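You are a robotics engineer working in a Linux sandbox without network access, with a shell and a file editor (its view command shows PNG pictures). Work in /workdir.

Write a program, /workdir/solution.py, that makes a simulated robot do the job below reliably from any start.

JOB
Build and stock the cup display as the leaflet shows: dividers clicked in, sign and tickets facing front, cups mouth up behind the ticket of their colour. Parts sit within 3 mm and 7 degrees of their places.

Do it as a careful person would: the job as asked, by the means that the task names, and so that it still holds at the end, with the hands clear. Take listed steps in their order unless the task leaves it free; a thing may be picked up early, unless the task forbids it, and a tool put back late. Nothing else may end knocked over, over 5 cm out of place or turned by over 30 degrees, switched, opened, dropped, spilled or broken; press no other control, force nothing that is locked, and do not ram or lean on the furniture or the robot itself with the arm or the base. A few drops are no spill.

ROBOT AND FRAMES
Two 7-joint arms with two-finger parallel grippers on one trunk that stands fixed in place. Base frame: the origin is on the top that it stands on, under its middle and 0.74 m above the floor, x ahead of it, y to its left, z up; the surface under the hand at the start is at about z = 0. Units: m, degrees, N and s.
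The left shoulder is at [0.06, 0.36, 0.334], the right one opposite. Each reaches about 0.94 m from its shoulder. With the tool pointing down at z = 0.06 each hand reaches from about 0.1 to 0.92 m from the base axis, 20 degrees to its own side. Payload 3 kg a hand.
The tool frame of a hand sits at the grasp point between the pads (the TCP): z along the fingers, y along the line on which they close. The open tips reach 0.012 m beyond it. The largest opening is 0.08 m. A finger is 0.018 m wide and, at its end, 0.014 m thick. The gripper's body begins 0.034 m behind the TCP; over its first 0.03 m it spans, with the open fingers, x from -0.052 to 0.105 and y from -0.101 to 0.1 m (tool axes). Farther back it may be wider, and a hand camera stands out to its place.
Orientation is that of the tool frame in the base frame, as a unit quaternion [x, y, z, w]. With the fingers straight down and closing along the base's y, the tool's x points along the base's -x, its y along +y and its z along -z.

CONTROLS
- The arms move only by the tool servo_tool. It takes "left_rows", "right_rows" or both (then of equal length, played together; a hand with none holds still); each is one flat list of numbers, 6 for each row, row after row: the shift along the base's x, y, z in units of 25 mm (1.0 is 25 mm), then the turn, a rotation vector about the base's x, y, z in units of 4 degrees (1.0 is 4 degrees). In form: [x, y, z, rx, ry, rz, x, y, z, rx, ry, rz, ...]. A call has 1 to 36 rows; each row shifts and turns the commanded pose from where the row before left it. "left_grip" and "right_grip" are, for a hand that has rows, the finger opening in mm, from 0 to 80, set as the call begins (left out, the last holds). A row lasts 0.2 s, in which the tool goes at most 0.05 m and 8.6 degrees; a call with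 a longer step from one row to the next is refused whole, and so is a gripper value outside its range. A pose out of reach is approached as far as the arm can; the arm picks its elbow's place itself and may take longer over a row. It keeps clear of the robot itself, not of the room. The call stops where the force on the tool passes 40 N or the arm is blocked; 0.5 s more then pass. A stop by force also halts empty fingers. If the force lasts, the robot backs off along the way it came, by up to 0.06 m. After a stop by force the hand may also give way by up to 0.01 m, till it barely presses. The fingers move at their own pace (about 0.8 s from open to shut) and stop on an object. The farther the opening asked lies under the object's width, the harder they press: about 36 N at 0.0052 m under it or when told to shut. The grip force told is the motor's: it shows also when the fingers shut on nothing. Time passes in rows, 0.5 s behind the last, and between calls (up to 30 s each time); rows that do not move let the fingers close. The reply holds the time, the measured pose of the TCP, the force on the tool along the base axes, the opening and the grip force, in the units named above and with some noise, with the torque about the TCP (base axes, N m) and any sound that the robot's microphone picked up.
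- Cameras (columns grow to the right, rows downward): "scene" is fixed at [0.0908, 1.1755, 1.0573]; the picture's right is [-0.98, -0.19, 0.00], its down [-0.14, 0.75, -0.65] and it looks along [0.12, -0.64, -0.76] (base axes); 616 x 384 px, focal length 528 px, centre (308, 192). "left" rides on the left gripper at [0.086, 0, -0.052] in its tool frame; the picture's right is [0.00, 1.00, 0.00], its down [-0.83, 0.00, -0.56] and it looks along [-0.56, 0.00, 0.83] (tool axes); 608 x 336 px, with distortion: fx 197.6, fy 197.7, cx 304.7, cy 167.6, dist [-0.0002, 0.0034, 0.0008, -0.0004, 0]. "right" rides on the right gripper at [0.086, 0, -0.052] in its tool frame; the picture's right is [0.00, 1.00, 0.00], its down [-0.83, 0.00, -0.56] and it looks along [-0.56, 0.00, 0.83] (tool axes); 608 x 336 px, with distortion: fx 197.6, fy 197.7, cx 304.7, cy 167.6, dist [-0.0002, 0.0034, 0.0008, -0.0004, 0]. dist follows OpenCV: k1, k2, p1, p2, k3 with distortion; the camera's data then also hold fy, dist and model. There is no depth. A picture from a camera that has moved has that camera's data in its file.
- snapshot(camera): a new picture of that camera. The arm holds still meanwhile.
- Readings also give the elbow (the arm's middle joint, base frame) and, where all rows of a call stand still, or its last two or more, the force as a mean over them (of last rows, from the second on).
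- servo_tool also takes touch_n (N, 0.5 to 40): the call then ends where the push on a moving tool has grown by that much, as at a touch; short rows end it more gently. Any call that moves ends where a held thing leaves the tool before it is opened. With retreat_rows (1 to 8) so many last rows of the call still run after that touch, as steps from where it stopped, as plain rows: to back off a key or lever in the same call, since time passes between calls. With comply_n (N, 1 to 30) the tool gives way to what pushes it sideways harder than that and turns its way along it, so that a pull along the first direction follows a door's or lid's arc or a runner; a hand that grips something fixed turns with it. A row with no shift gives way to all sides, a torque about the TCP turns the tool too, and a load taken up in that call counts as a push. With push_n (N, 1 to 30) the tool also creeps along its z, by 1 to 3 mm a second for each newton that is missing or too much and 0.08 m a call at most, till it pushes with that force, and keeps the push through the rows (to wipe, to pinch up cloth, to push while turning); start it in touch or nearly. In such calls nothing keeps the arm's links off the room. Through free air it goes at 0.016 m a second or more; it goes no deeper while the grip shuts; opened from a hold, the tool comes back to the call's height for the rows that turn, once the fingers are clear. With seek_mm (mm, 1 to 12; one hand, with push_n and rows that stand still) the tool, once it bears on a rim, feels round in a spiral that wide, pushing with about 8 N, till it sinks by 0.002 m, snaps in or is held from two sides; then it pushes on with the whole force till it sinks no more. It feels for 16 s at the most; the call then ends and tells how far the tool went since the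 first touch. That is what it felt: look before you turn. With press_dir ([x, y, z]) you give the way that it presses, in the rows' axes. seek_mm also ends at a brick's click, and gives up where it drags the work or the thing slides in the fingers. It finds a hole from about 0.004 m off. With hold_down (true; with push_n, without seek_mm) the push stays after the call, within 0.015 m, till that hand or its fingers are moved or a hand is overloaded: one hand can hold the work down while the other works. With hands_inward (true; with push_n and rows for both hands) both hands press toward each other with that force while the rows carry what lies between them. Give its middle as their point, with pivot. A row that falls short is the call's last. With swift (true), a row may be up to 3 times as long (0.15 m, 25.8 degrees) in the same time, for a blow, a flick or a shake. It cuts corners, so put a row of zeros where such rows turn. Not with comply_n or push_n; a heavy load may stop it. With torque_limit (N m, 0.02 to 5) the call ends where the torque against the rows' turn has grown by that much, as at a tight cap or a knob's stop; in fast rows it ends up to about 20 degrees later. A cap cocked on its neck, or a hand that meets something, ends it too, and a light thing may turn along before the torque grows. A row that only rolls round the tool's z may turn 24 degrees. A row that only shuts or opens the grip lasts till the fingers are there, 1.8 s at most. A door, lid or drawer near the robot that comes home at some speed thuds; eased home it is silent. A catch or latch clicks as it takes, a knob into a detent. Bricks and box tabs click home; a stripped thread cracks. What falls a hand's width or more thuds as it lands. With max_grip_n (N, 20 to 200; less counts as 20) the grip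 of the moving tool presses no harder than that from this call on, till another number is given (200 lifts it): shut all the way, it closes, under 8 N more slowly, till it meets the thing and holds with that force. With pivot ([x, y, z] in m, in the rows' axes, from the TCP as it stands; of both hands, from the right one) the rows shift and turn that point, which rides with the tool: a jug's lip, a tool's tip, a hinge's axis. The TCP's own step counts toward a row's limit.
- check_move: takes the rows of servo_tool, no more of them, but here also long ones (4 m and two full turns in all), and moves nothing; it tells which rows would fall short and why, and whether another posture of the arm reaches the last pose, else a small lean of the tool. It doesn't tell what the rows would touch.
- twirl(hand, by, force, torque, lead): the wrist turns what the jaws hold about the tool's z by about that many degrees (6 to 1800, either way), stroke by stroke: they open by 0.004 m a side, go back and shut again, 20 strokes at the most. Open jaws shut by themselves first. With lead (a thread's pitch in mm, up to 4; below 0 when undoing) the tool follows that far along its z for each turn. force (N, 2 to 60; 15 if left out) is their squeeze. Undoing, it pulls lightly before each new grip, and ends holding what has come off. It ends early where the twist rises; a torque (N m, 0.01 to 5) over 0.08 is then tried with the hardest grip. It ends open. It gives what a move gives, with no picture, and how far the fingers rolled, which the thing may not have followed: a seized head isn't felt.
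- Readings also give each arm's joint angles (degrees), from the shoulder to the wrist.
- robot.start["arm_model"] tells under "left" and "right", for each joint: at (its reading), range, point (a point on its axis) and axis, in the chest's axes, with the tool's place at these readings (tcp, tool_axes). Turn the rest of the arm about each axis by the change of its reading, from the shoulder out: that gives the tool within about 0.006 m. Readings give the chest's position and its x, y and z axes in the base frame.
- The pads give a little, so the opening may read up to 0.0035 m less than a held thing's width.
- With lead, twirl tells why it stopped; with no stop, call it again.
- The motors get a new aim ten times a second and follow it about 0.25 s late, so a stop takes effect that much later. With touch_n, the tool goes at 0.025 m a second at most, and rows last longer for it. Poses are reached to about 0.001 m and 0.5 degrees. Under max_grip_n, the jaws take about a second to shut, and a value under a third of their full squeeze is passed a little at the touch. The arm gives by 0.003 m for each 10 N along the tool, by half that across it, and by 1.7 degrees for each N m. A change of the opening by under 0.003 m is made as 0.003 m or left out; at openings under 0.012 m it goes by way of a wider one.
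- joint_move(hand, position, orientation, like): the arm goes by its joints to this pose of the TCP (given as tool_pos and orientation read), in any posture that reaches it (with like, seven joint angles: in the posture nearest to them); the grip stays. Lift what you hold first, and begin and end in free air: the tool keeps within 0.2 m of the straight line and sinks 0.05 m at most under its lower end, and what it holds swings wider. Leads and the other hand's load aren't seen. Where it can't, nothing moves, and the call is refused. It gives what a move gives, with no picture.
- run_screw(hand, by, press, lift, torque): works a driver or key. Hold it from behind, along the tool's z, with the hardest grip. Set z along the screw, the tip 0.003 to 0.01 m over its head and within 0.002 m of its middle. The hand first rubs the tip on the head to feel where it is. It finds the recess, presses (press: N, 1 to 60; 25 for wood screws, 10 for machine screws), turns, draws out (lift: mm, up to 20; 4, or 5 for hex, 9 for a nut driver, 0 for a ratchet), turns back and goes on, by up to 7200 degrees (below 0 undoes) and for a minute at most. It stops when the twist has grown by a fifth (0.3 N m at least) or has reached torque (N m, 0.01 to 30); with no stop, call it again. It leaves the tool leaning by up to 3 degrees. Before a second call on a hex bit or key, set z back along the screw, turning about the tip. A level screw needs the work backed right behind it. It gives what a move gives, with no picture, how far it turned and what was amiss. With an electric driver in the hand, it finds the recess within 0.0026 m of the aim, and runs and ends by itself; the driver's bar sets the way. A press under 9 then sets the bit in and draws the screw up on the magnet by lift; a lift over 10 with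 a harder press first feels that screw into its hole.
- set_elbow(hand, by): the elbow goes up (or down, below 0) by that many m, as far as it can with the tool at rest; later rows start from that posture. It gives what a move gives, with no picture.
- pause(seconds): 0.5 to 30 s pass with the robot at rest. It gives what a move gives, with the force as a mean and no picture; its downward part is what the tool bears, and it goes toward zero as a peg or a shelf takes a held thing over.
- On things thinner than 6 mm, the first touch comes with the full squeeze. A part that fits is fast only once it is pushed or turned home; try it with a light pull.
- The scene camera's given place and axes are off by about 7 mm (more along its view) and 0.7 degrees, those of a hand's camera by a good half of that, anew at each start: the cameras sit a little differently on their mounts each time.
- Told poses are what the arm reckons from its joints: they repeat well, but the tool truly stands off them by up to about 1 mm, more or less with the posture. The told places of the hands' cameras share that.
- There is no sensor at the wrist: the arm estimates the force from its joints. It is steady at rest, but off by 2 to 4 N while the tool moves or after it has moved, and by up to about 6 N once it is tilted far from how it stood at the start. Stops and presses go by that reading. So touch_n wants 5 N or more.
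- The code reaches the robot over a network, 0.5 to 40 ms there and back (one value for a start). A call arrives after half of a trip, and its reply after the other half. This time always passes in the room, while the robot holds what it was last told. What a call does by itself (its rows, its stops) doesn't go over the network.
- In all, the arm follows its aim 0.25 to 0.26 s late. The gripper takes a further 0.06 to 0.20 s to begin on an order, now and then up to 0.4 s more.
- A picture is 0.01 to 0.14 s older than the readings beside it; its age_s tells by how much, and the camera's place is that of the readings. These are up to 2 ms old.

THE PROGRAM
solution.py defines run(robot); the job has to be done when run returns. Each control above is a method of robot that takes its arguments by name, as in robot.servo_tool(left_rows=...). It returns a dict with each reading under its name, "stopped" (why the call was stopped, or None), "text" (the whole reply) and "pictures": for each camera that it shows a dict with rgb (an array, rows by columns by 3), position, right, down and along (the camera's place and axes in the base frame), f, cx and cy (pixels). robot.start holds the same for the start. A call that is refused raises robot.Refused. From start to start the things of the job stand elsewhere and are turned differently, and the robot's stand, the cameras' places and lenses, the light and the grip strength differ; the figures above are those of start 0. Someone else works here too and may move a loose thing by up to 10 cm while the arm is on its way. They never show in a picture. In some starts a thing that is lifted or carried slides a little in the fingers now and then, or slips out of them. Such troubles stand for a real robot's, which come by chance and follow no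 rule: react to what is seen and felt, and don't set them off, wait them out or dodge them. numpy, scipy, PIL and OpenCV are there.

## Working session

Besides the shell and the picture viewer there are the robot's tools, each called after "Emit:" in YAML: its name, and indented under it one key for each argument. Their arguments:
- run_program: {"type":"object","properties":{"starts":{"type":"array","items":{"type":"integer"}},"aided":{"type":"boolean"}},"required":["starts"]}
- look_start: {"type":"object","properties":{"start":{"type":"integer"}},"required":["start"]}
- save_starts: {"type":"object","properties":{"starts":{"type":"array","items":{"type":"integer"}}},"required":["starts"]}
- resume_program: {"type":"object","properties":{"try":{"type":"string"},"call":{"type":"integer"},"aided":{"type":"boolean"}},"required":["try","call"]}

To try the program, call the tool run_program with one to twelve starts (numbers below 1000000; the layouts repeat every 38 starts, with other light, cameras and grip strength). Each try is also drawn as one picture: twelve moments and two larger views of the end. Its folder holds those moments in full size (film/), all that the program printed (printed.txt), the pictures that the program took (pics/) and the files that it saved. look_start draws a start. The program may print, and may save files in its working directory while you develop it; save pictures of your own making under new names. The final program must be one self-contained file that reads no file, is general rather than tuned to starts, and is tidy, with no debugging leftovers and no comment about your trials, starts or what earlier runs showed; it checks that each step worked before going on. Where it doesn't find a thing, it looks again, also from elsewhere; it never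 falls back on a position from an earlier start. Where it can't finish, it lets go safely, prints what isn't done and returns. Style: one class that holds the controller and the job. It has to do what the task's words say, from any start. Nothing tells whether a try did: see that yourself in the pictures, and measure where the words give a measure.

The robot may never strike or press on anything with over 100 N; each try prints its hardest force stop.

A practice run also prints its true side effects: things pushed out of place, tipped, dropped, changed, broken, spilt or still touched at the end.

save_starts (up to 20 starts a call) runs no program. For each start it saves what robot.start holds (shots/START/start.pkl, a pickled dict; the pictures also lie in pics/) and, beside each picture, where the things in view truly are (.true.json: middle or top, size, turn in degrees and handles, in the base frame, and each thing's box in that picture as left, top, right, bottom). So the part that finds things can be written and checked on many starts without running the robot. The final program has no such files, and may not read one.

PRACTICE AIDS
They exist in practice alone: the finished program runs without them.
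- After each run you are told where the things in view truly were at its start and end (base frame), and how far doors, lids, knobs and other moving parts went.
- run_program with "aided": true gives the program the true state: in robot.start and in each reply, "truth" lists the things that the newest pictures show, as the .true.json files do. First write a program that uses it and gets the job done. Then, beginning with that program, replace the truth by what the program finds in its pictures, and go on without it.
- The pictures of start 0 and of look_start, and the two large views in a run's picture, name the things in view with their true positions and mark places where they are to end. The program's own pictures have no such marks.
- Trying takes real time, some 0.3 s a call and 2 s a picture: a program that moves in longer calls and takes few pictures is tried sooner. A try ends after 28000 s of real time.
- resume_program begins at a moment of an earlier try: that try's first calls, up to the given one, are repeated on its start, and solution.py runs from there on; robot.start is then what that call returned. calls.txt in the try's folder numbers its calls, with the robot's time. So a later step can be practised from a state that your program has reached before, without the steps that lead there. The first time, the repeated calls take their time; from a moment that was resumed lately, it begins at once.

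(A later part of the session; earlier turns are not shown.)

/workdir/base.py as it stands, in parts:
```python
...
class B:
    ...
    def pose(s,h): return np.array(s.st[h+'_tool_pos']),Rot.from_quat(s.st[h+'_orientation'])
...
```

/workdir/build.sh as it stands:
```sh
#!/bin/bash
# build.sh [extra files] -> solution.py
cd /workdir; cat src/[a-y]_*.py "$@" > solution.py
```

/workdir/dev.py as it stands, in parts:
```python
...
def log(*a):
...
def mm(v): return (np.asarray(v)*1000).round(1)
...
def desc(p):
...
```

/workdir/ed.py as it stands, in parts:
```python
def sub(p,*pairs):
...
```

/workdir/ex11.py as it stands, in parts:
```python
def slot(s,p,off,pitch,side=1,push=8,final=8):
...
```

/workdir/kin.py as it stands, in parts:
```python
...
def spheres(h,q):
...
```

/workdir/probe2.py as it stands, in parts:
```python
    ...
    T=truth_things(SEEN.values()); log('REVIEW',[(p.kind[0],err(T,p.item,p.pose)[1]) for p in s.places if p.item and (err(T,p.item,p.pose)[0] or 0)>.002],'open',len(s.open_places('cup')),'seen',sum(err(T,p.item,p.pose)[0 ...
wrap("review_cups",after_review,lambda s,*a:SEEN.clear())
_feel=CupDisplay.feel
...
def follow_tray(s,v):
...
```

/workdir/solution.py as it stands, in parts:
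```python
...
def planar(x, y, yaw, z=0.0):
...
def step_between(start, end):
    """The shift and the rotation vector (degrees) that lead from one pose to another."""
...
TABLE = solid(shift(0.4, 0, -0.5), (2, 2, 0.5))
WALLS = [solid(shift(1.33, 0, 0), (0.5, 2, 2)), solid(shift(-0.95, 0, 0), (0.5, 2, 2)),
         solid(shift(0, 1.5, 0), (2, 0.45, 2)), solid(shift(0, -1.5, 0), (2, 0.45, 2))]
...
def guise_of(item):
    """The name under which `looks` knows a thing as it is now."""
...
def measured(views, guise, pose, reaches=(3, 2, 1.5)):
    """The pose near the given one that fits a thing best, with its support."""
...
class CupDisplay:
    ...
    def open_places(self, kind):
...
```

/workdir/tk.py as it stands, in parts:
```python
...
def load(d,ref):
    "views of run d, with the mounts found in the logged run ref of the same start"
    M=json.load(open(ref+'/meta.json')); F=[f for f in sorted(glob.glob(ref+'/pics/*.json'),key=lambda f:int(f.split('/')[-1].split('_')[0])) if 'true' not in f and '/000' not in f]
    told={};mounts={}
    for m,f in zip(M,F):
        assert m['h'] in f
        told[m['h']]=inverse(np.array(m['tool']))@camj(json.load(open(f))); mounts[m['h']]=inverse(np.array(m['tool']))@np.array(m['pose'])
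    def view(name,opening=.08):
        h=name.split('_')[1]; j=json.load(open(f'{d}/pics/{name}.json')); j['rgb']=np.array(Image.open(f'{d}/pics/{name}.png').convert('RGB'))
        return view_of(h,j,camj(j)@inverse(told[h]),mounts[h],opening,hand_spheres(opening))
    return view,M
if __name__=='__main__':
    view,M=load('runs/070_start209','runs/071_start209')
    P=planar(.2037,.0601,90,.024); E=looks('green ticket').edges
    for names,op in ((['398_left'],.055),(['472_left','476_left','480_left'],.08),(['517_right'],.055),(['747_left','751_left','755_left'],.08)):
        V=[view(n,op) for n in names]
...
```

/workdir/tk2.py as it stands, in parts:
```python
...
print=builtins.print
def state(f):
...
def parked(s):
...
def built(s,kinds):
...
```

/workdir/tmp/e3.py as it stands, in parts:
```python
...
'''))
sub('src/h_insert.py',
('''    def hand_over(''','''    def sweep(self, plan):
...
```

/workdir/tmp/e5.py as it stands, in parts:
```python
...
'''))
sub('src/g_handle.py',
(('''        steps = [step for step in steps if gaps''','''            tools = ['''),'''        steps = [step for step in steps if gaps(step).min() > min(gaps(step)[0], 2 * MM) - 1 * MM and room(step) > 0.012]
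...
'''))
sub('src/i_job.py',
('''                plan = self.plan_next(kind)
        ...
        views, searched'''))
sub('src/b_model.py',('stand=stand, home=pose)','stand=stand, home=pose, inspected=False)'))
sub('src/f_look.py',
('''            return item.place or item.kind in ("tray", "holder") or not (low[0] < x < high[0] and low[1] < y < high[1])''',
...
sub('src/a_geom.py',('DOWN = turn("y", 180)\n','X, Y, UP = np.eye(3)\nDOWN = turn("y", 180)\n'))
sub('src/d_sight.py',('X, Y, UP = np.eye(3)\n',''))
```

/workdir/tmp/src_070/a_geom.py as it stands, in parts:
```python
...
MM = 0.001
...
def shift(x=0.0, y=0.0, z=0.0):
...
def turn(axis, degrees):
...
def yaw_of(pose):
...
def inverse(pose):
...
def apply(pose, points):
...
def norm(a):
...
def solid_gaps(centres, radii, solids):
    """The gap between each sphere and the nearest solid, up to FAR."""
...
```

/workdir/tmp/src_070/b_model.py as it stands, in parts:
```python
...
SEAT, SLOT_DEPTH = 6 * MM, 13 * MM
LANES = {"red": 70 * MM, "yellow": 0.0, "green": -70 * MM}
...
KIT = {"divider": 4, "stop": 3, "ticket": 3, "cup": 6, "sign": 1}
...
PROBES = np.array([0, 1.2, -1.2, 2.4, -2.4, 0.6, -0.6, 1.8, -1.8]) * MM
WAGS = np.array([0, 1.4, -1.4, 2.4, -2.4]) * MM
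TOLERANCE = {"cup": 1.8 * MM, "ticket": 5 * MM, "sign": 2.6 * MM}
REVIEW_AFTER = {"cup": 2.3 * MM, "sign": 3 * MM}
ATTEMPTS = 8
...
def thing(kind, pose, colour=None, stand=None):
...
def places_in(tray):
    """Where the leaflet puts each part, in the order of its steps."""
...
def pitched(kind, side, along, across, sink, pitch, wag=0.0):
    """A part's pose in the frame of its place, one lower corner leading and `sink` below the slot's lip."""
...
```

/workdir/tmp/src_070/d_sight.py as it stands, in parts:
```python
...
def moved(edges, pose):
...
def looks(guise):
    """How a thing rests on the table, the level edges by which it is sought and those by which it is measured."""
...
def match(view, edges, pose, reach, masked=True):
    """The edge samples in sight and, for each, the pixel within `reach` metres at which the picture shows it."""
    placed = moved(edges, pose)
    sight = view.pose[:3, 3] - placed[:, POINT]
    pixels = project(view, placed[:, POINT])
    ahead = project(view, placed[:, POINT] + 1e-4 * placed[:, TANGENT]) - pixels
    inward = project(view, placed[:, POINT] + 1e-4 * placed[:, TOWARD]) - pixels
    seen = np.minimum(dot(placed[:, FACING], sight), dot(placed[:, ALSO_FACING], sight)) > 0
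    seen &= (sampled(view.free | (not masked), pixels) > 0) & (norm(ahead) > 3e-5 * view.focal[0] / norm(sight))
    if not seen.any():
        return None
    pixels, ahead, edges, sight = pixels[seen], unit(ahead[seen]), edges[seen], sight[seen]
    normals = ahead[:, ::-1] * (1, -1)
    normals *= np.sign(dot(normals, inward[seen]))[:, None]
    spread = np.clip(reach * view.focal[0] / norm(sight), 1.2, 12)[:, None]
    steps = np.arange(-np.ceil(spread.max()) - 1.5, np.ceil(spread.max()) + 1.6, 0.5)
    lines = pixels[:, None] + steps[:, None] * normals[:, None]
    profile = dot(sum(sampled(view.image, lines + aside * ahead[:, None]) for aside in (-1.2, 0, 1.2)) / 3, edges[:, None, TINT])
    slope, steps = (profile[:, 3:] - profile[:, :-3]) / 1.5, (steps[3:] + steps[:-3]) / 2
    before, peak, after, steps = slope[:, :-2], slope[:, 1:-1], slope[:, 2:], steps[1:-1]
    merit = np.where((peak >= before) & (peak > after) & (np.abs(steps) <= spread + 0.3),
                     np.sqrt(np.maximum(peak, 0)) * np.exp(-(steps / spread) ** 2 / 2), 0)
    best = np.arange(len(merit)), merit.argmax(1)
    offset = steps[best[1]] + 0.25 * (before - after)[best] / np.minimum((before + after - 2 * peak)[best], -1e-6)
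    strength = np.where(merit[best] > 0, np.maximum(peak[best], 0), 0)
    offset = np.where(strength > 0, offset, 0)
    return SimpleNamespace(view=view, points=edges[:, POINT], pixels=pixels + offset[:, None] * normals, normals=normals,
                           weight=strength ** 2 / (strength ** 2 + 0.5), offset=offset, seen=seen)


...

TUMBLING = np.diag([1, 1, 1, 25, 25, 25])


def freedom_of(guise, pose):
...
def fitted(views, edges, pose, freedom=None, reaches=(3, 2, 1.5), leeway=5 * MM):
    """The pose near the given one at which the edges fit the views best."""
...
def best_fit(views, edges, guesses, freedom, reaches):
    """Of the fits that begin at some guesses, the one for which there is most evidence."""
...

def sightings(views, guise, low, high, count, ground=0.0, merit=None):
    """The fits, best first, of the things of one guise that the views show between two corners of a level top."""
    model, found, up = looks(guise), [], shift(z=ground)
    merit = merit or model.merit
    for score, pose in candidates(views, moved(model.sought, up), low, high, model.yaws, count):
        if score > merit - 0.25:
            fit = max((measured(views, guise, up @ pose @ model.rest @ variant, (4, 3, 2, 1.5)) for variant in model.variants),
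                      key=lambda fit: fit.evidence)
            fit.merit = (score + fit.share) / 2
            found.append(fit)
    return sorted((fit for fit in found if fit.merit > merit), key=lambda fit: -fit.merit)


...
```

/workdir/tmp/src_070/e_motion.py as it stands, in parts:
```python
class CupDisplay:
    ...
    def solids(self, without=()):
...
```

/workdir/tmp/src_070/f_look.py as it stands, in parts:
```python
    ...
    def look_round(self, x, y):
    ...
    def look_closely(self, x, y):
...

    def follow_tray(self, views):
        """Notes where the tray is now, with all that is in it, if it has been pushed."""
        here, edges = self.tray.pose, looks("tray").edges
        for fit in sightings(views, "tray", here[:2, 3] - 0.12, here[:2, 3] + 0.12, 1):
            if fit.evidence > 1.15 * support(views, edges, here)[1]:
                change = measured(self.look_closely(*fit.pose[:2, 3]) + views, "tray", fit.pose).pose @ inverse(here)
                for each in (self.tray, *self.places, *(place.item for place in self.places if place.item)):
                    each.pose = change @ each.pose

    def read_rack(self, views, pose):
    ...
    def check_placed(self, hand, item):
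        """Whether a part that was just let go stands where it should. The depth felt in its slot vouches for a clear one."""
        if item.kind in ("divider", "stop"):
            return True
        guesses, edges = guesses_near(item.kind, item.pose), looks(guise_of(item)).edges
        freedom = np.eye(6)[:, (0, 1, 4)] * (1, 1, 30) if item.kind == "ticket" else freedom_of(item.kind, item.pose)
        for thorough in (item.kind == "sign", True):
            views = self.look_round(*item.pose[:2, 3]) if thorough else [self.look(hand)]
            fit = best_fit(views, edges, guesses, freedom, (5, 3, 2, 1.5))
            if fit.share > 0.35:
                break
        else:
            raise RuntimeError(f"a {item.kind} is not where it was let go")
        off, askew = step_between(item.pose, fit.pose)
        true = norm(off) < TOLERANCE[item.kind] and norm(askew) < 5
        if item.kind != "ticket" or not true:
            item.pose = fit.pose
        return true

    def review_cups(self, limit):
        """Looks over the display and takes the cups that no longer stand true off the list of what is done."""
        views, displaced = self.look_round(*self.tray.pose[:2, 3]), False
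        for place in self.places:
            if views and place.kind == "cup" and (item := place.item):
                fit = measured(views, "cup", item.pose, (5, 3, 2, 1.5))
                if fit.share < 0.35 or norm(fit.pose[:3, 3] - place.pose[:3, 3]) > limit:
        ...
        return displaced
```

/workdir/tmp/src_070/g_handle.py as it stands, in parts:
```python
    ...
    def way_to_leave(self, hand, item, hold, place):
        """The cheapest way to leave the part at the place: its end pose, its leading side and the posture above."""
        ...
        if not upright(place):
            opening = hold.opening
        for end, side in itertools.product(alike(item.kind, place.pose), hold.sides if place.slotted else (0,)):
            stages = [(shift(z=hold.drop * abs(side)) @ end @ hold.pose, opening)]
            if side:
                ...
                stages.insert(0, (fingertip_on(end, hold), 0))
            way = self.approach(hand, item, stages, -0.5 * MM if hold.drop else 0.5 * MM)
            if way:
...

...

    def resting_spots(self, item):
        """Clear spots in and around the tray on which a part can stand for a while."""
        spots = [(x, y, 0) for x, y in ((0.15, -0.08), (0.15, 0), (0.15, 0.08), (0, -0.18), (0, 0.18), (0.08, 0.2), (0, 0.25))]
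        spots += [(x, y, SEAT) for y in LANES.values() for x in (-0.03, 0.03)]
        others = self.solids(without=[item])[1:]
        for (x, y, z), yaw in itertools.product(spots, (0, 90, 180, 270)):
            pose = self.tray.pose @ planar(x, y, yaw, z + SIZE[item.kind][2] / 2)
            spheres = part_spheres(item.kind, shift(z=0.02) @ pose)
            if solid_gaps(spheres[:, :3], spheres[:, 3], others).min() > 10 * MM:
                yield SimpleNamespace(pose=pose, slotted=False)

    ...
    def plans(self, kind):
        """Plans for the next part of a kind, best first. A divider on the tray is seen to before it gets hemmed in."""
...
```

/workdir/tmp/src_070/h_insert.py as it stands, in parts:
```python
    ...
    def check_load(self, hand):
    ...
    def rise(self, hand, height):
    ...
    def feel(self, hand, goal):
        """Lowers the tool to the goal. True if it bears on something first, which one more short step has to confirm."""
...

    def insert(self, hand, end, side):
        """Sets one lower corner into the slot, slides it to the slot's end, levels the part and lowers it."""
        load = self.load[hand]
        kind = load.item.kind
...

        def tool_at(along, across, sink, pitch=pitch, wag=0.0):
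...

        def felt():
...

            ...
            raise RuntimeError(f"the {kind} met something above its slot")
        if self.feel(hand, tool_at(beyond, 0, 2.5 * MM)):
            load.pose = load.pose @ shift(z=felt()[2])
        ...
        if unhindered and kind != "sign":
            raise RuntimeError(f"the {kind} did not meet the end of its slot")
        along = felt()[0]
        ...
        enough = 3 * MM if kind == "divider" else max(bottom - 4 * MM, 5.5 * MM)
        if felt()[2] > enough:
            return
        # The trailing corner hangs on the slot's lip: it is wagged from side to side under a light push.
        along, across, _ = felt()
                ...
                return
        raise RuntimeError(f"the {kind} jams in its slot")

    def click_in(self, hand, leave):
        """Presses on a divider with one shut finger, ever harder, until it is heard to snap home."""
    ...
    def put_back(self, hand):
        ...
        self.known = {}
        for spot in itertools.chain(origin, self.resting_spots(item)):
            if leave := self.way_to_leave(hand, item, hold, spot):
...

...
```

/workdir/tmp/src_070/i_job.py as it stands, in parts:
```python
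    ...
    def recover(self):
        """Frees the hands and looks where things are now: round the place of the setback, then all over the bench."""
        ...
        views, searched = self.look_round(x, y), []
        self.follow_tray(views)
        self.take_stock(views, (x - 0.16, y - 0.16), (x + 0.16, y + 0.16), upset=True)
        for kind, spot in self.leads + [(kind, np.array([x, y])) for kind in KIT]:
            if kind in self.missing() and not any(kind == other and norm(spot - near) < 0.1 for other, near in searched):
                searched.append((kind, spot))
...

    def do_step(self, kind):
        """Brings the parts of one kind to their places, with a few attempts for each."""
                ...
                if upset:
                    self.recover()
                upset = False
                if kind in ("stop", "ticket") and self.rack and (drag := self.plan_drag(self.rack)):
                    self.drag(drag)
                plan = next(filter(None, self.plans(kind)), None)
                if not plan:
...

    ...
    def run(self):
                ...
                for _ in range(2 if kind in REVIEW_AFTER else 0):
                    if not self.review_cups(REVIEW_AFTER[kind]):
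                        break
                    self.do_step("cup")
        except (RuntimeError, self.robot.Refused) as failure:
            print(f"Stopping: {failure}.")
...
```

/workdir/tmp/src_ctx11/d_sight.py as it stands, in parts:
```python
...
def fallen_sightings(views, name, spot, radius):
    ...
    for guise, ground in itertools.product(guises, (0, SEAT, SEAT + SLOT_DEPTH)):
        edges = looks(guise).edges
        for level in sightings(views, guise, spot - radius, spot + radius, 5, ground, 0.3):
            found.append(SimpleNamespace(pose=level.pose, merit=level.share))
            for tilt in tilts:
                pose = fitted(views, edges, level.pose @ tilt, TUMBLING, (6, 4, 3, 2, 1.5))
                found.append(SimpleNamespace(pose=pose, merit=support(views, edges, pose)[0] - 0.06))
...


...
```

```bash
cd /workdir && python - <<'EOF'
from ed import sub
sub('src/b_model.py',
("WAGS = np.array","RETRIES = np.array([0, -1.2, 1.2]) * MM\nWAGS = np.array"),
('REVIEW_AFTER = {"cup": 2.3 * MM, "sign": 3 * MM}','REVIEW_AFTER = {"ticket": 0.0, "cup": 2.3 * MM, "sign": 3 * MM}'))
sub('src/h_insert.py',
('''    def insert(self, hand, end, side):
        """Sets one lower corner into the slot, slides it to the slot's end, levels the part and lowers it."""
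''','''    def enter_slot(self, hand, end, side):
        """Sets one lower corner into the slot, slides it to the end, levels the part and lowers it. Tells what is amiss."""
'''),
("if self.feel(hand, tool_at(beyond, 0, 2.5 * MM)):","if self.feel(hand, tool_at(beyond, 0, 3.5 * MM if load.hold.drop else 2.5 * MM)):"),
('raise RuntimeError(f"the {kind} did not meet the end of its slot")','return "did not meet the end of its slot"'),
("        if felt()[2] > enough:\n            return\n","        if felt()[2] > enough:\n            return None\n"),
('''                return
        raise RuntimeError(f"the {kind} jams in its slot")
''','''                return None
        return "jams in its slot"

    def insert(self, hand, end, side):
        """Puts a part into its slot. The fingers do not centre a card held by its edges, so it is also tried to either side."""
        load = self.load[hand]
        for aside in RETRIES if load.hold.drop else RETRIES[:1]:
            if not (amiss := self.enter_slot(hand, end @ shift(y=aside), side)):
                return
            self.rise(hand, 0.015)
            self.check_load(hand)
        raise RuntimeError(f"the {load.item.kind} {amiss}")
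'''),
("itertools.chain(origin, self.resting_spots(item)):","itertools.chain(origin, self.resting_spots(item, (0.2, 0.25, 0.3, 0.35, 0.4))):"))
sub('src/g_handle.py',
('''    def resting_spots(self, item):
        """Clear spots in and around the tray on which a part can stand for a while."""
''','''    def resting_spots(self, item, rings=()):
        """Clear spots in and by the tray, then on some rings round it, on which a part can stand for a while."""
'''),
('''        others = self.solids(without=[item])[1:]
        for (x, y, z), yaw in''','''        spots += [apply(turn("z", angle), (ring, 0, 0)) for ring in rings for angle in range(-110, 111, 20)]
        others = self.solids(without=[item])[1:]
        for (x, y, z), yaw in'''),
("if solid_gaps(spheres[:, :3], spheres[:, 3], others).min() > 10 * MM:","if pose[0, 3] < 0.58 and solid_gaps(spheres[:, :3], spheres[:, 3], others).min() > 10 * MM:"),
('''            opening = hold.opening
        for end''','''            opening = hold.opening
        tight = hold.drop or item.kind == "cup" and norm(item.pose[:3, 3] - place.pose[:3, 3]) < 0.015
        for end'''),
("-0.5 * MM if hold.drop else 0.5 * MM)","-0.5 * MM if tight else 0.5 * MM)"))
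sub('src/d_sight.py',
("TUMBLING = np.diag([1, 1, 1, 25, 25, 25])\n","TUMBLING = np.diag([1, 1, 1, 25, 25, 25])\nIN_A_SLOT = np.eye(6)[:, (0, 1, 4)] * (1, 1, 30)\n"),
("def sightings(views",'''def unseated(views, guise, seat):
    """The pose of a ticket that shows with one end up on the rim of its slot, if it does."""
    guesses = [seat @ pitched("ticket", side, along, 0, SLOT_DEPTH, pitch)
               for side in (1, -1) for along, pitch in ((0, 14), (-10 * MM, 18))]
    level, fit = (best_fit(views, looks(guise).edges, poses, freedom, (5, 3, 2, 1.5))
                  for poses, freedom in (([seat], IN_A_SLOT[:, :2]), (guesses, IN_A_SLOT)))
    return fit.pose if fit.share > 0.6 and fit.evidence > 1.15 * level.evidence and fit.pose[2, 2] < 0.988 else None


def sightings(views'''))
sub('src/f_look.py',
("np.eye(6)[:, (0, 1, 4)] * (1, 1, 30) if","IN_A_SLOT if"))
EOF
./build.sh dev.py; cat > tk4.py <<'EOF'
from tk2 import *
s=state('runs/071_start205/state_628.pkl'); L=s.load['right']; t=time.time()
L.item=[x for x in s.things if x.kind=='ticket' and x.colour=='green'][0]
n=0
for spot in s.resting_spots(L.item,(0.2,0.25,0.3,0.35,0.4)):
    w=s.way_to_leave('right',L.item,L.hold,spot); n+=1
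    if w: print(n,mm(spot.pose[:3,3]),round(yaw_of(spot.pose)),round(w.cost,1),round(time.time()-t,1)); break
s=state('runs/071_start203/state_404.pkl'); parked(s); built(s,('divider','stop','ticket','cup'))
for p in [p for p in s.places if p.kind=='cup'][:3]:
  it=p.item; p.item=it.place=None
  for d in((0,2.5),(0,-2.5),(2.5,0),(-2.5,0)):
    it.pose=shift(d[0]*MM,d[1]*MM)@p.pose; t=time.time(); print('cup',d,desc(next(filter(None,s.plans('cup')),None)),round(time.time()-t,1))
  it.pose=p.pose; p.item=it; it.place=p
EOF
python tk4.py | sed 's/  */ /g' | cut -c1-130
```

```text
49 [462. 238.5 18. ] 0 0.7 0.1
cup (0, 2.5) cup red [267.1 102.1] r w3 lean17 at[19,-19,29] op13 to [267.1 99.6] side0 c3.4 0.6
cup (0, -2.5) cup red [267.1 97.1] r w3 lean17 at[19,19,29] op13 to [267.1 99.6] side0 c3.5 0.5
cup (2.5, 0) cup red [269.6 99.6] r w3 lean17 at[19,-19,29] op13 to [267.1 99.6] side0 c3.4 0.5
cup (-2.5, 0) cup red [264.6 99.6] r w3 lean17 at[19,-19,29] op13 to [267.1 99.6] side0 c3.4 0.6
cup (0, 2.5) cup yellow [267.1 32.1] r w3 lean17 at[19,-19,29] op13 to [267.1 29.6] side0 c3.4 0.5
cup (0, -2.5) cup yellow [267.1 27.1] r w3 lean17 at[19,19,29] op13 to [267.1 29.6] side0 c3.5 0.5
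cup (2.5, 0) cup yellow [269.6 29.6] r w3 lean17 at[19,-19,29] op13 to [267.1 29.6] side0 c3.5 0.5
cup (-2.5, 0) cup yellow [264.6 29.6] r w3 lean17 at[19,-19,29] op13 to [267.1 29.6] side0 c3.5 0.5
cup (0, 2.5) cup green [267. -37.9] l w3 lean17 at[19,-19,29] op13 to [267. -40.4] side0 c3.5 0.5
cup (0, -2.5) cup green [267. -42.9] l w3 lean17 at[19,19,29] op13 to [267. -40.4] side0 c3.4 0.6
cup (2.5, 0) cup green [269.5 -40.4] l w3 lean17 at[19,19,29] op13 to [267. -40.4] side0 c3.5 0.6
cup (-2.5, 0) cup green [264.5 -40.4] l w3 lean17 at[19,19,29] op13 to [267. -40.4] side0 c3.5 0.6
```

```bash
cd /workdir && python - <<'EOF'
from ed import sub
s=open('src/f_look.py').read()
i=s.index("    def review_cups(self, limit):")
s=s[:i]+'''    def review_tickets(self, views):
        """Takes the tickets that have been lifted out of their seats off the list of what is done."""
        for place in self.places:
            if views and place.kind == "ticket" and (item := place.item):
                if (pose := unseated(views, guise_of(item), place.pose)) is not None:
                    item.pose, item.place, place.item, item.inspected = pose, None, None, True

    def review(self, limit):
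        """Looks over the display. The kinds of the parts that no longer stand true, which are then to be done again."""
        views = self.look_round(*self.tray.pose[:2, 3])
        done = [place for place in self.places if place.item]
        self.review_tickets(views)
        for place in done:
            if views and place.kind == "cup":
                item = place.item
                fit = measured(views, "cup", item.pose, (5, 3, 2, 1.5))
                if fit.share < 0.35 or norm(fit.pose[:3, 3] - place.pose[:3, 3]) > limit:
                    item.pose, item.place, place.item = fit.pose, None, None
        return list(dict.fromkeys(place.kind for place in done if not place.item))
'''
open('src/f_look.py','w').write(s)
sub('src/i_job.py',
('''                    if not self.review_cups(REVIEW_AFTER[kind]):
                        break
                    self.do_step("cup")
''','''                    if not (undone := self.review(REVIEW_AFTER[kind])):
                        break
                    for again in undone:
                        self.do_step(again)
'''),
('''        self.follow_tray(views)
''','''        self.follow_tray(views)
        if self.open_places("ticket"):
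            self.review_tickets(views)
'''))
sub('src/b_model.py',('REVIEW_AFTER = {"ticket": 0.0, "cup": 2.3 * MM, "sign": 3 * MM}','REVIEW_AFTER = {"ticket": np.inf, "cup": 2.3 * MM, "sign": 3 * MM}  # with how far off a cup may then be'))
EOF
sed -i 's/review_cups/review/g' probe.py probe2.py; ./build.sh dev.py; cat > tk5.py <<'EOF'
from tk import *
import solution as S
def both(V,guise,seat):
    G=[seat@pitched('ticket',side,al,0,SLOT_DEPTH,p) for side in(1,-1) for al,p in((0,14),(-.01,18))]
    l,f=(best_fit(V,looks(guise).edges,P,fr,(5,3,2,1.5)) for P,fr in(([seat],IN_A_SLOT[:,:2]),(G,IN_A_SLOT)))
    return l.share,f.share,f.evidence/max(l.evidence,1e-6),np.degrees(np.arccos(f.pose[2,2])),unseated(V,guise,seat) is not None
view,M=load('runs/070_start209','runs/071_start209')
for names in(['472_left','476_left','480_left'],['747_left','751_left','755_left'],['840_left','844_left','848_left']):
    for c,y in LANES.items(): print(names[0],c,np.round(both([view(n) for n in names],c+' ticket',planar(.2037,.1301+y,90,.024)),2))
R=[]
for d in sorted(glob.glob('runs/06[24]*')+glob.glob('runs/071*')):
    try: view,M=load(d,d)
    except Exception as e: print(d,'skip',repr(e)[:50]); continue
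    F=[f.split('/')[-1][:-5] for f in sorted(glob.glob(d+'/pics/*.json'),key=lambda f:int(f.split('/')[-1].split('_')[0])) if 'true' not in f and '/000' not in f]
    idx=[i for i,m in enumerate(M) if m['tag'] in('review_cups','recover')]
    groups=[idx[k:k+3] for k in range(0,len(idx)-2,3) if idx[k+2]==idx[k]+2]
    for g in groups:
        T=[t for t in M[g[0]]['things'] if t[0]=='ticket' and t[3]]
        if T:
            V=[view(F[i]) for i in g]
            for t in T: R.append((*both(V,t[1]+' ticket',np.array(t[2])),d,F[g[0]],t[1],M[g[0]]['tag']))
A=np.array([r[:5] for r in R],float); print(len(R),'flagged',A[:,4].sum(),'level share',np.percentile(A[:,0],[1,10,50]).round(2))
for r in sorted(R,key=lambda r:-r[2]*(r[3]>6)*(r[1]>.4))[:8]: print(np.round(r[:5],2),r[5:])
EOF
timeout 550 python tk5.py
```

```text
472_left red [ 0.    0.    1.56 17.97  0.  ]
472_left yellow [ 0.    0.    1.89 17.92  0.  ]
472_left green [ 0.46  0.9   2.01 14.15  1.  ]
747_left red [ 0.91  0.75  0.89 18.72  0.  ]
747_left yellow [ 0.77  0.68  0.89 18.49  0.  ]
747_left green [ 0.7   0.92  1.41 17.69  1.  ]
840_left red [ 0.91  0.74  0.87 19.59  0.  ]
840_left yellow [ 0.84  0.71  0.85 17.5   0.  ]
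840_left green [ 0.66  0.9   1.4  17.08  1.  ]
559 flagged 51.0 level share [0.  0.  0.8]
[      0.         0.88 1339782.55      14.         1.  ] ('runs/064_start153', '810_left', 'yellow', 'recover')
[     0.        0.62 943418.75     18.02      1.  ] ('runs/064_start153', '810_left', 'red', 'recover')
[ 0.54  0.79  2.4  20.01  1.  ] ('runs/064_start153', '1038_left', 'red', 'recover')
[ 0.56  0.91  2.32 12.57  1.  ] ('runs/064_start153', '1277_left', 'red', 'recover')
[ 0.93  0.88  2.16 19.57  1.  ] ('runs/064_start153', '798_left', 'red', 'recover')
[ 0.94  0.92  1.98 17.64  1.  ] ('runs/064_start153', '936_left', 'red', 'recover')
[ 0.64  0.87  1.9  13.89  1.  ] ('runs/064_start137', '444_left', 'green', 'recover')
[ 0.58  0.87  1.86 17.65  1.  ] ('runs/064_start153', '1050_left', 'green', 'recover')
```

```bash
cd /workdir && sed -i "s/in('review_cups','recover')/in('review_cups',)/" tk5.py && timeout 550 python tk5.py | tail -9; grep -B12 -m1 "jams" runs/064_start137/log.txt | grep "^\[\|placed" | cut -c1-110;  grep -A12 -m1 "jams" runs/064_start137/log.txt | grep -v feel| cut -c1-110
```

```text
159 flagged 1.0 level share [0.64 0.79 0.86]
[ 0.56  0.68  1.18 21.37  1.  ] ('runs/062_start120', '688_left', 'yellow', 'review_cups')
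[ 0.62  0.67  1.1  20.46  0.  ] ('runs/062_start120', '761_left', 'yellow', 'review_cups')
[ 0.71  0.72  1.08 17.74  0.  ] ('runs/062_start130', '620_left', 'red', 'review_cups')
[0.77 0.76 1.07 9.1  0.  ] ('runs/062_start125', '652_left', 'green', 'review_cups')
[ 0.7   0.71  1.07 17.7   0.  ] ('runs/064_start132', '659_left', 'red', 'review_cups')
[ 0.71  0.71  1.07 21.03  0.  ] ('runs/062_start128', '634_left', 'green', 'review_cups')
[ 0.72  0.7   1.03 17.09  0.  ] ('runs/064_start137', '949_left', 'red', 'review_cups')
[ 0.66  0.67  1.03 21.11  0.  ] ('runs/064_start132', '659_left', 'yellow', 'review_cups')
  placed ticket [0.0,0.1,0.0] y0 t0 fit [0. 0. 0.] share 0.58 True 
[540s 918r] ticket yellow [170.2  -2.6] r w52 lean25 at[0,0,17] op54 to [204.1 330. ] side1 c2.6
SAY Setback: the ticket jams in its slot.
  RECOVER 585s Setback: the ticket jams in its slot.  [('r', array([205.3, 330.5,  50.6]), np.float64(51.5))]
    truth cup green [285. 151.  30.] (-41.0, 0) off 65.0 now 65.0
    missing []
[620s 1024r] ticket yellow [452.1 329.9] r w52 lean20 at[0,-4,17] op54 to [204.1 330. ] side1 c3.6
  seen ticket [0.3,0.8,0.0] y-3 t0 share 0.65
    along False [ 0.4 -0.2  4.4]
SAY Setback: the ticket jams in its slot.
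  RECOVER 670s Setback: the ticket jams in its slot.  [('r', array([207.5, 330.6,  47.5]), np.float64(51.5))]
```

```bash
cd /workdir && python - <<'EOF'
from ed import sub
sub('src/d_sight.py',("fit.share > 0.6 and fit.evidence > 1.15 * level.evidence","fit.share > 0.75 and fit.evidence > 1.25 * level.evidence"))
sub('src/i_job.py',('''        if self.open_places("ticket"):
            self.review_tickets(views)
''',''),
('''                    self.recover()
                upset = False
''','''                    self.recover()
                if upset and kind == "ticket" and left < KIT[kind]:
                    self.review(np.inf)
                upset = False
'''))
s=open('src/f_look.py').read()
i=s.index("    def review_tickets(self, views):")
s=s[:i]+'''    def review(self, limit):
        """Looks over the display. The kinds of the parts that no longer stand true, which are then to be done again."""
        views, undone = self.look_round(*self.tray.pose[:2, 3]), []
        for place in self.places if views else ():
            item, pose = place.item, None
            if item and item.kind == "ticket":
                pose = unseated(views, guise_of(item), place.pose)
            if item and item.kind == "cup":
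                fit = measured(views, "cup", item.pose, (5, 3, 2, 1.5))
                pose = fit.pose if fit.share < 0.35 or norm(fit.pose[:3, 3] - place.pose[:3, 3]) > limit else None
            if pose is not None:
                item.pose, item.place, place.item = pose, None, None
                undone.append(item.kind)
        return [kind for kind in KIT if kind in undone]
'''
open('src/f_look.py','w').write(s)
import json,numpy as np
for d in('064_start137','062_start124'):
  M=json.load(open(f'runs/{d}/meta.json')); last={}
  for i,m in enumerate(M):
    for k,c,P,raw in m['truth']:
        if k=='ticket':
            v=tuple((np.array(P)[:3,3]*1000).round().astype(int).tolist())+tuple(raw)
            if last.get(c)!=v: print(d,i,m['tag'],c,v); last[c]=v
EOF
```

```text
064_start137 0 survey red (143, 59, 23, -66.0, 0)
064_start137 0 survey yellow (170, -3, 23, -66.0, 0)
064_start137 0 survey green (115, 122, 23, -66.0, 0)
064_start137 35 check_placed red (142, 59, 23, -66.0, 0)
064_start137 35 check_placed green (204, 260, 24, -90.0, 0)
064_start137 37 recover yellow (452, 332, 18, -180.0, 0)
064_start137 41 recover yellow (452, 329, 18, -179.0, 0)
064_start137 41 recover green (202, 260, 24, -91.0, 0)
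064_start137 45 check_placed yellow (203, 330, 24, -90.0, 0)
064_start137 47 check_placed red (203, 400, 24, -91.0, 0)
064_start137 47 check_placed yellow (203, 330, 24, -91.0, 0)
062_start124 0 survey red (186, 167, 23, -88.0, 0)
062_start124 0 survey green (184, 235, 23, -88.0, 0)
062_start124 5 survey yellow (189, 99, 23, -88.0, 0)
062_start124 39 recover green (301, 251, 18, -90.0, 0)
062_start124 43 check_placed green (204, 360, 24, -90.0, 0)
062_start124 45 check_placed yellow (204, 430, 24, -90.0, 0)
062_start124 45 check_placed green (204, 359, 24, -90.0, 0)
062_start124 47 check_placed red (204, 499, 24, -90.0, 0)
062_start124 47 check_placed yellow (204, 429, 24, -90.0, 0)
```

```bash
cd /workdir && python - <<'EOF'
import re,glob,numpy as np,collections
for f in sorted(glob.glob('/workdir/runs/0[4-7]*/log.txt')):
    L=open(f).read().split('\n')
    for i,l in enumerate(L):
        m=re.match(r'\[\d+s \d+r\] (\w+).* w(\d+) lean(\d+).*side(-?1)',l)
        if not m or m[1]=='divider': continue
        rows=[];say=''
        for k in L[i+1:i+25]:
            if k.startswith('['): break
            q=re.match(r'\s+(feel|along) (True|False) \[([^\]]*)\]',k)
            if q: rows.append((q[1][0],q[2][0],[float(x) for x in q[3].split()]))
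            if k.startswith('SAY Set'): say=k[13:40]
        a=[j for j,r in enumerate(rows) if r[0]=='a']
        if a and len(rows)>a[-1]+1 and rows[a[-1]+1][2][2]<5.5: print(f.split('/')[-2],m[1],m[2],m[3],rows[a[0]-1:],say)
EOF
```

```text
040_start40 stop 52 20 [('f', 'F', [-2.4, 0.9, 4.6]), ('a', 'F', [-0.2, 0.8, 5.1]), ('f', 'T', [0.4, -0.1, 2.3])] 
040_start40 ticket 52 30 [('f', 'F', [-2.6, -0.3, 5.0]), ('a', 'F', [-0.3, -0.1, 4.2]), ('f', 'T', [-0.3, 0.1, 3.6])] a ticket is not where it wa
040_start48 ticket 52 25 [('f', 'F', [-2.5, -0.4, 4.4]), ('a', 'F', [0.2, -0.5, 4.3]), ('f', 'T', [0.3, -0.5, 3.2])] 
040_start57 ticket 52 0 [('f', 'F', [-3.3, -0.6, 4.0]), ('a', 'F', [-0.2, -0.6, 4.5]), ('f', 'F', [-0.2, -0.4, 5.4])] 
040_start63 ticket 52 25 [('f', 'F', [-2.0, 0.4, 3.8]), ('a', 'F', [0.6, 0.6, 4.5]), ('f', 'T', [1.0, 0.1, 3.3])] 
040_start63 ticket 52 35 [('f', 'F', [-3.6, -2.7, 3.8]), ('a', 'F', [0.8, -2.6, 4.1]), ('f', 'T', [0.7, -2.9, 5.3])] a ticket is not where it wa
045_start22 ticket 52 30 [('f', 'F', [-2.4, -0.1, 4.7]), ('a', 'F', [0.2, -0.2, 4.5]), ('f', 'T', [0.6, -0.8, 2.3]), ('f', 'F', [0.3, 0.7, 7.1])] 
045_start9 ticket 52 0 [('f', 'F', [-2.8, -0.1, 4.4]), ('a', 'F', [0.8, -0.3, 4.2]), ('f', 'F', [0.6, -0.2, 5.4]), ('f', 'F', [0.5, -0.4, 6.9])] no way to bring a ticket to
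048_start100 ticket 52 25 [('f', 'F', [-2.7, -0.9, 3.7]), ('a', 'F', [0.3, -1.1, 4.3]), ('f', 'T', [0.6, -0.5, 3.3]), ('f', 'F', [0.1, -0.6, 7.1])] 
048_start101 ticket 52 25 [('f', 'F', [-4.5, -1.0, 4.3]), ('a', 'F', [0.3, -0.8, 4.8]), ('f', 'F', [0.5, -0.8, 5.1]), ('f', 'F', [0.4, -0.9, 6.5])] 
048_start107 ticket 52 25 [('f', 'F', [-3.7, -0.8, 4.2]), ('a', 'F', [0.4, -0.8, 4.9]), ('f', 'F', [0.3, -0.8, 5.1]), ('f', 'F', [0.4, -0.9, 6.5])] 
048_start110 ticket 52 15 [('f', 'F', [-3.9, -1.8, 4.8]), ('a', 'F', [0.5, -1.9, 4.1]), ('f', 'T', [0.9, -0.9, 2.0]), ('f', 'F', [0.0, 0.1, 7.9])] 
050_start114 ticket 52 25 [('f', 'F', [-4.0, -0.8, 4.6]), ('a', 'F', [0.0, -0.9, 4.4]), ('f', 'T', [-0.2, -1.0, 4.0]), ('f', 'F', [-0.2, 1.3, 7.0])] 
062_start124 ticket 52 25 [('f', 'F', [-3.2, -1.3, 3.2]), ('a', 'F', [1.0, -1.1, 2.7]), ('f', 'T', [1.3, -0.6, 2.0])] the ticket jams in its slot
064_start136 ticket 52 25 [('f', 'F', [-2.2, -0.6, 4.2]), ('a', 'F', [0.5, -0.7, 4.8]), ('f', 'T', [0.6, -0.2, 3.1]), ('f', 'F', [0.2, -0.7, 7.2])] 
064_start137 ticket 52 25 [('f', 'F', [-2.4, -0.7, 3.4]), ('a', 'F', [0.1, -1.1, 5.3]), ('f', 'T', [1.2, 0.7, 2.0])] the ticket jams in its slot
064_start137 ticket 52 20 [('f', 'F', [-4.1, -0.2, 4.0]), ('a', 'F', [0.4, -0.2, 4.4]), ('f', 'T', [0.9, -0.4, 1.3])] the ticket jams in its slot
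064_start139 ticket 52 35 [('f', 'F', [-3.0, -1.2, 4.0]), ('a', 'F', [1.0, -1.0, 5.0]), ('f', 'T', [1.4, -0.4, 2.7]), ('f', 'F', [1.0, 1.5, 6.4])] 
064_start146 ticket 52 30 [('f', 'F', [-3.8, -1.1, 3.9]), ('a', 'F', [0.7, -1.2, 3.9]), ('f', 'T', [0.4, -0.9, 3.7]), ('f', 'F', [0.6, -0.1, 7.0])] 
064_start153 ticket 52 25 [('f', 'F', [-3.2, -2.0, 3.9]), ('a', 'F', [0.3, -1.7, 4.2]), ('f', 'F', [-0.2, -1.7, 5.0]), ('f', 'F', [-0.0, -1.8, 6.5])] 
064_start155 ticket 52 0 [('f', 'F', [-3.4, 1.2, 2.1]), ('a', 'F', [0.5, 1.4, 3.4]), ('f', 'T', [1.2, 0.2, 1.6]), ('f', 'F', [0.9, -1.9, 7.7])] 
```

```bash
cd /workdir && ./build.sh dev.py; cat > tk6.py <<'EOF'
from tk import *
def comp(kinds,slot=True):
    E=[moved(looks(guise_of(thing(p.kind,p.pose,p.colour))).edges,p.pose) for p in places_in(np.eye(4)) if p.kind in kinds]
    T=looks('tray').edges
    return np.vstack(E+([T[T[:,0]>0]] if slot else []))
Es={'div+tk+slot':comp(('divider','ticket')),'div+slot':comp(('divider',)),'slot':comp(()),'tk+slot':comp(('ticket',))}
def off(V,E,P):
    f=fitted(V,E,P,reaches=(4,3,2,1.5)); D=inverse(P)@f; return np.r_[D[:2,3]*1000,yaw_of(D)]
view,M=load('runs/070_start209','runs/071_start209'); P=np.array(M[-1]['things'][0][2]); print(mm(P[:2,3]),yaw_of(P))
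for names in(['472_left','476_left','480_left'],['747_left','751_left','755_left']):
    print(names[0],[off([view(n) for n in names],E,P).round(1) for E in Es.values()])
R=[]
for d in sorted(glob.glob('runs/06[24]*')+glob.glob('runs/071*')):
    view,M=load(d,d)
    F=[f.split('/')[-1][:-5] for f in sorted(glob.glob(d+'/pics/*.json'),key=lambda f:int(f.split('/')[-1].split('_')[0])) if 'true' not in f and '/000' not in f]
    g=[i for i,m in enumerate(M) if m['tag']=='review_cups'][:3]
    if len(g)<3: continue
    P=np.array(M[g[0]]['things'][0][2]); V=[view(F[i]) for i in g]
    D=[np.array(t[2])[:2,3] for i in g for t in M[i]['truth'] if t[0]=='divider']; D=apply(inverse(P),np.c_[D,np.zeros(len(D))])[:,:2]*1000
    tr=np.r_[D[:,0].mean(),((D[:,1]+140)%70-35).mean()] if len(D) else np.zeros(2)
    R.append([off(V,E,P)-np.r_[tr,0] for E in Es.values()]); 
    if norm(tr)>.9 or np.abs(R[-1][0]).max()>1: print(d,tr.round(1),[x.round(1) for x in R[-1]])
R=np.array(R); print(len(R))
for k,n in enumerate(Es): print(n,'mean',R[:,k].mean(0).round(2),'sd',R[:,k].std(0).round(2),'max',np.abs(R[:,k]).max(0).round(1))
EOF
timeout 550 python tk6.py | sed 's/array//g'
```

```text
[301.7 130.1] -0.025087697145684408
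472_left [([-1.2, -0.2, -1. ]), ([-1.2, -0.2, -1. ]), ([-1.5,  0. , -1. ]), ([-1.5,  1.4, -1.1])]
747_left [([-1.4,  0. , -1. ]), ([-1.2,  0. , -0.9]), ([-1.4, -0.1, -0.9]), ([-1.5,  0.3, -1. ])]
runs/062_start127 [0.8 0.9] [([ 0. , -0.7, -0.1]), ([ 0.1, -0.7, -0.1]), ([-0. , -0.6, -0. ]), ([-0.1, -0.4, -0.1])]
runs/064_start137 [-1.1 -1. ] [([ 0. ,  0.1, -0.5]), ([ 0.1,  0.1, -0.5]), ([-0.2,  0. , -0.4]), ([-0.3,  0.1, -0.3])]
runs/064_start164 [ 1.1 -0.2] [([-0.5,  0.5,  0. ]), ([-0.5,  0.5, -0. ]), ([-0.7,  0.5,  0. ]), ([-0.7,  0.7,  0.1])]
26
div+tk+slot mean [ 0.07 -0.05  0.03] sd [0.4  0.41 0.18] max [0.7 0.8 0.5]
div+slot mean [ 0.13 -0.05  0.02] sd [0.43 0.41 0.18] max [0.8 0.8 0.5]
slot mean [-0.09 -0.14  0.05] sd [0.53 0.5  0.19] max [1.2 1.1 0.4]
tk+slot mean [-0.12 -0.03  0.08] sd [0.42 0.47 0.19] max [0.8 1.1 0.5]
```

```bash
cd /workdir && python - <<'EOF'
from ed import sub
sub('src/f_look.py',
('''    def follow_tray(self, views):
        """Notes where the tray is now, with all that is in it, if it has been pushed."""
''','''    def move_tray(self, pose):
        """Notes that the tray now stands elsewhere, with all that is in it."""
        change = pose @ inverse(self.tray.pose)
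        for each in (self.tray, *self.places, *(place.item for place in self.places if place.item)):
            each.pose = change @ each.pose

    def follow_tray(self, views):
        """Finds the tray anew if it has been pushed."""
'''),
('''                change = measured(self.look_closely(*fit.pose[:2, 3]) + views, "tray", fit.pose).pose @ inverse(here)
                for each in (self.tray, *self.places, *(place.item for place in self.places if place.item)):
                    each.pose = change @ each.pose
''','''                self.move_tray(measured(self.look_closely(*fit.pose[:2, 3]) + views, "tray", fit.pose).pose)

    def true_up_tray(self, views):
        """Notes a slight shift of the tray, by its dividers and the sign's empty slot."""
        here, slots = self.tray.pose, looks("tray").edges
        dividers = [moved(looks("divider").edges, inverse(here) @ place.pose)
                    for place in self.places if place.item and place.kind == "divider"]
        pose = fitted(views, np.vstack([slots[slots[:, 0] > 0], *dividers]), here, reaches=(4, 3, 2, 1.5))
        move, spin = step_between(here, pose)
        if norm(move) + 0.08 * np.radians(norm(spin)) > 1.4 * MM:
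            self.move_tray(pose)
'''),
('''        for place in self.places if views else ():
''','''        if self.open_places("sign"):
            self.true_up_tray(views)
        for place in self.places if views else ():
'''),
('''            if item and item.kind == "ticket":
                pose = unseated(views, guise_of(item), place.pose)
''','''            if item and item.kind == "ticket" and unseated(views, guise_of(item), place.pose) is not None:
                pose = unseated(self.look_closely(*place.pose[:2, 3]) + views, guise_of(item), place.pose)
'''))
EOF
./build.sh dev.py; cat > tk7.py <<'EOF'
from tk import *
from tk2 import state,parked,built
view,M=load('runs/070_start209','runs/071_start209')
s=state('runs/071_start203/state_404.pkl'); parked(s); s.tray.pose=np.array(M[-1]['things'][0][2]); s.things=[s.tray]; s.fixtures=[TABLE,*WALLS]; s.places=places_in(s.tray.pose); built(s,('divider','stop','ticket','cup'))
s.look_round=lambda *a:[view(n) for n in('747_left','751_left','755_left')]; s.look_closely=lambda *a:[view('517_right',.055)]
print(s.review(.0023),mm(s.tray.pose[:2,3]),yaw_of(s.tray.pose),[(t.kind,t.colour,mm(t.pose[:3,3])) for t in s.things if t.kind in KIT and not t.place])
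print(desc(next(filter(None,s.plans('ticket')),None)))
s.look_round=lambda *a:[]; print(s.review(np.inf))
EOF
python tk7.py; ./build.sh z_run.py; python -c "import solution"; sed -n '/def enter_slot/,/def click_in/p' src/h_insert.py | tail -32; sed -n '/def do_step/,$p' src/i_job.py | head -12; awk 'length>135' solution.py
```

```text
[] [300.5 130.1] -0.9721519656277459 []
None
[]
        if unhindered and kind != "sign":
            return "did not meet the end of its slot"
        along = felt()[0]
        self.servo(hand, tool_at(along, across, sink, 0), pace=2 * MM)
        if kind == "sign":
            across += LEAN_ON
            self.servo(hand, tool_at(along, across, sink, 0), pace=2 * MM)
        bottom = SLOT_DEPTH - load.hold.drop
        self.feel(hand, tool_at(along - 0.3 * MM, across, bottom + (0 if load.hold.drop else 3 * MM), 0))
        enough = 3 * MM if kind == "divider" else max(bottom - 4 * MM, 5.5 * MM)
        if felt()[2] > enough:
            return None
        # The trailing corner hangs on the slot's lip: it is wagged from side to side under a light push.
        along, across, _ = felt()
        for wag in WAGS:
            self.servo(hand, tool_at(along, across, min(felt()[2] + 2.5 * MM, bottom + MM), 0, wag), pace=1.5 * MM, rest=2)
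            if felt()[2] > enough + 0.5 * MM:
                self.feel(hand, tool_at(along, across, bottom, 0))
                return None
        return "jams in its slot"

    def insert(self, hand, end, side):
        """Puts a part into its slot. The fingers do not centre a card held by its edges, so it is also tried to either side."""
        load = self.load[hand]
        for aside in RETRIES if load.hold.drop else RETRIES[:1]:
            if not (amiss := self.enter_slot(hand, end @ shift(y=aside), side)):
                return
            self.rise(hand, 0.015)
            self.check_load(hand)
        raise RuntimeError(f"the {load.item.kind} {amiss}")

    def click_in(self, hand, leave):
    def do_step(self, kind):
        """Brings the parts of one kind to their places, with a few attempts for each."""
        attempts, upset = 0, False
        while (left := len(self.open_places(kind))) and attempts < ATTEMPTS:
            try:
                if upset:
                    self.recover()
                if upset and kind == "ticket" and left < KIT[kind]:
                    self.review(np.inf)
                upset = False
                if kind in ("stop", "ticket") and self.rack and (drag := self.plan_drag(self.rack)):
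                    self.drag(drag)
```

```bash
cd /workdir && ./build.sh dev.py; cat >> tk7.py <<'EOF'
def both(V,guise,seat):
    G=[seat@pitched('ticket',side,al,0,SLOT_DEPTH,p) for side in(1,-1) for al,p in((0,14),(-.01,18))]
    l,f=(best_fit(V,looks(guise).edges,P,fr,(5,3,2,1.5)) for P,fr in(([seat],IN_A_SLOT[:,:2]),(G,IN_A_SLOT)))
    return l.share,f.share,f.evidence/max(l.evidence,1e-6),np.degrees(np.arccos(f.pose[2,2])),*mm(l.pose-seat)[:3,3],*mm(f.pose-seat)[:3,3]
seat=[p for p in s.places if p.kind=='ticket' and p.colour=='green'][0].pose
for N in(('747_left','751_left','755_left'),('840_left','844_left','848_left'),('799_left','803_left','807_left'),('472_left','476_left','480_left')):
    V=[view(n) for n in N]
    print(np.round(both(V,'green ticket',seat),2),np.round(both(V+[view('517_right',.055)],'green ticket',seat),2))
EOF
python tk7.py | tail -4
```

```text
[ 0.75  0.84  1.24 18.6  -0.6  -5.9   0.    0.   -7.9   8.  ] [ 0.2   0.42  2.13 21.83 -0.6  -5.3   0.   -0.   -8.7   8.3 ]
[ 0.72  0.86  1.31 17.82 -0.4  -5.4   0.    0.2  -7.5   7.9 ] [ 0.2   0.42  2.12 22.26 -0.4  -5.1   0.    0.1  -8.8   8.3 ]
[ 0.52  0.71  1.31 17.7   0.7  -5.8   0.    1.2  -7.4   7.9 ] [ 0.16  0.28  1.74 19.45  0.6  -5.9   0.    1.3  -8.6   8.2 ]
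[ 0.53  0.91  1.78 16.67 -0.5   2.4   0.    0.6  -0.    6.6 ] [ 0.11  0.36  3.22 16.62 -0.4   2.5   0.    0.4  -8.4   8.2 ]
```

```bash
cd /workdir && python - <<'EOF'
from ed import sub
sub('src/d_sight.py',
(('''    guesses = [seat @ pitched("ticket", side, along''','''fit.pose[2, 2] < 0.988 else None'''),
'''    edges = looks(guise).edges
    guesses = [seat @ pitched("ticket", side, along * MM, 0, SLOT_DEPTH, 15) for side in (1, -1) for along in (0, -5, -10)]
    level = best_fit(views, edges, [seat], IN_A_SLOT[:, :2], (2, 1.5))
    fit = best_fit(views, edges, guesses, np.c_[IN_A_SLOT, (0, 0, 0.3, 0, 0, 0)], (5, 3, 2, 1.5))
    return fit.pose if fit.share > 0.7 and fit.evidence > 1.25 * level.evidence and fit.pose[2, 2] < 0.988 else None'''))
EOF
sed -n '/^def unseated/,/^def sightings/p' src/d_sight.py; ./build.sh dev.py; cat > both.py <<'EOF'
def both(V,guise,seat):
    E=looks(guise).edges; G=[seat@pitched('ticket',side,al*MM,0,SLOT_DEPTH,15) for side in(1,-1) for al in(0,-5,-10)]
    l=best_fit(V,E,[seat],IN_A_SLOT[:,:2],(2,1.5)); f=best_fit(V,E,G,np.c_[IN_A_SLOT,(0,0,.3,0,0,0)],(5,3,2,1.5))
    return l.share,f.share,f.evidence/max(l.evidence,1e-6),np.degrees(np.arccos(f.pose[2,2])),unseated(V,guise,seat) is not None,*mm(f.pose-seat)[:3,3]
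EOF
python - <<'EOF'
import re
for f in('tk5.py','tk7.py'):
    s=open(f).read(); s=re.sub(r'def both.*?\n    return[^\n]*\n',lambda m:open('both.py').read(),s,flags=re.S); open(f,'w').write(s)
EOF
python tk7.py; python tk5.py | tail -9 | head -6
```

```text
def unseated(views, guise, seat):
    """The pose of a ticket that shows with one end up on the rim of its slot, if it does."""
    edges = looks(guise).edges
    guesses = [seat @ pitched("ticket", side, along * MM, 0, SLOT_DEPTH, 15) for side in (1, -1) for along in (0, -5, -10)]
    level = best_fit(views, edges, [seat], IN_A_SLOT[:, :2], (2, 1.5))
    fit = best_fit(views, edges, guesses, np.c_[IN_A_SLOT, (0, 0, 0.3, 0, 0, 0)], (5, 3, 2, 1.5))
    return fit.pose if fit.share > 0.7 and fit.evidence > 1.25 * level.evidence and fit.pose[2, 2] < 0.988 else Nonefit.pose[2, 2] < 0.988 else None


def sightings(views, guise, low, high, count, ground=0.0, merit=None):Traceback (most recent call last):
  File "/workdir/tk7.py", line 1, in <module>
    from tk import *
  File "/workdir/tk.py", line 2, in <module>
    from solution import *
  File "/workdir/solution.py", line 919
    return fit.pose if fit.share > 0.7 and fit.evidence > 1.25 * level.evidence and fit.pose[2, 2] < 0.988 else Nonefit.pose[2, 2] < 0.988 else None
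                                                                                                                                           ^^^^
SyntaxError: invalid syntax
Traceback (most recent call last):
  File "/workdir/tk5.py", line 1, in <module>
    from tk import *
  File "/workdir/tk.py", line 2, in <module>
    from solution import *
  File "/workdir/solution.py", line 919
    return fit.pose if fit.share > 0.7 and fit.evidence > 1.25 * level.evidence and fit.pose[2, 2] < 0.988 else Nonefit.pose[2, 2] < 0.988 else None
                                                                                                                                           ^^^^
SyntaxError: invalid syntax
```

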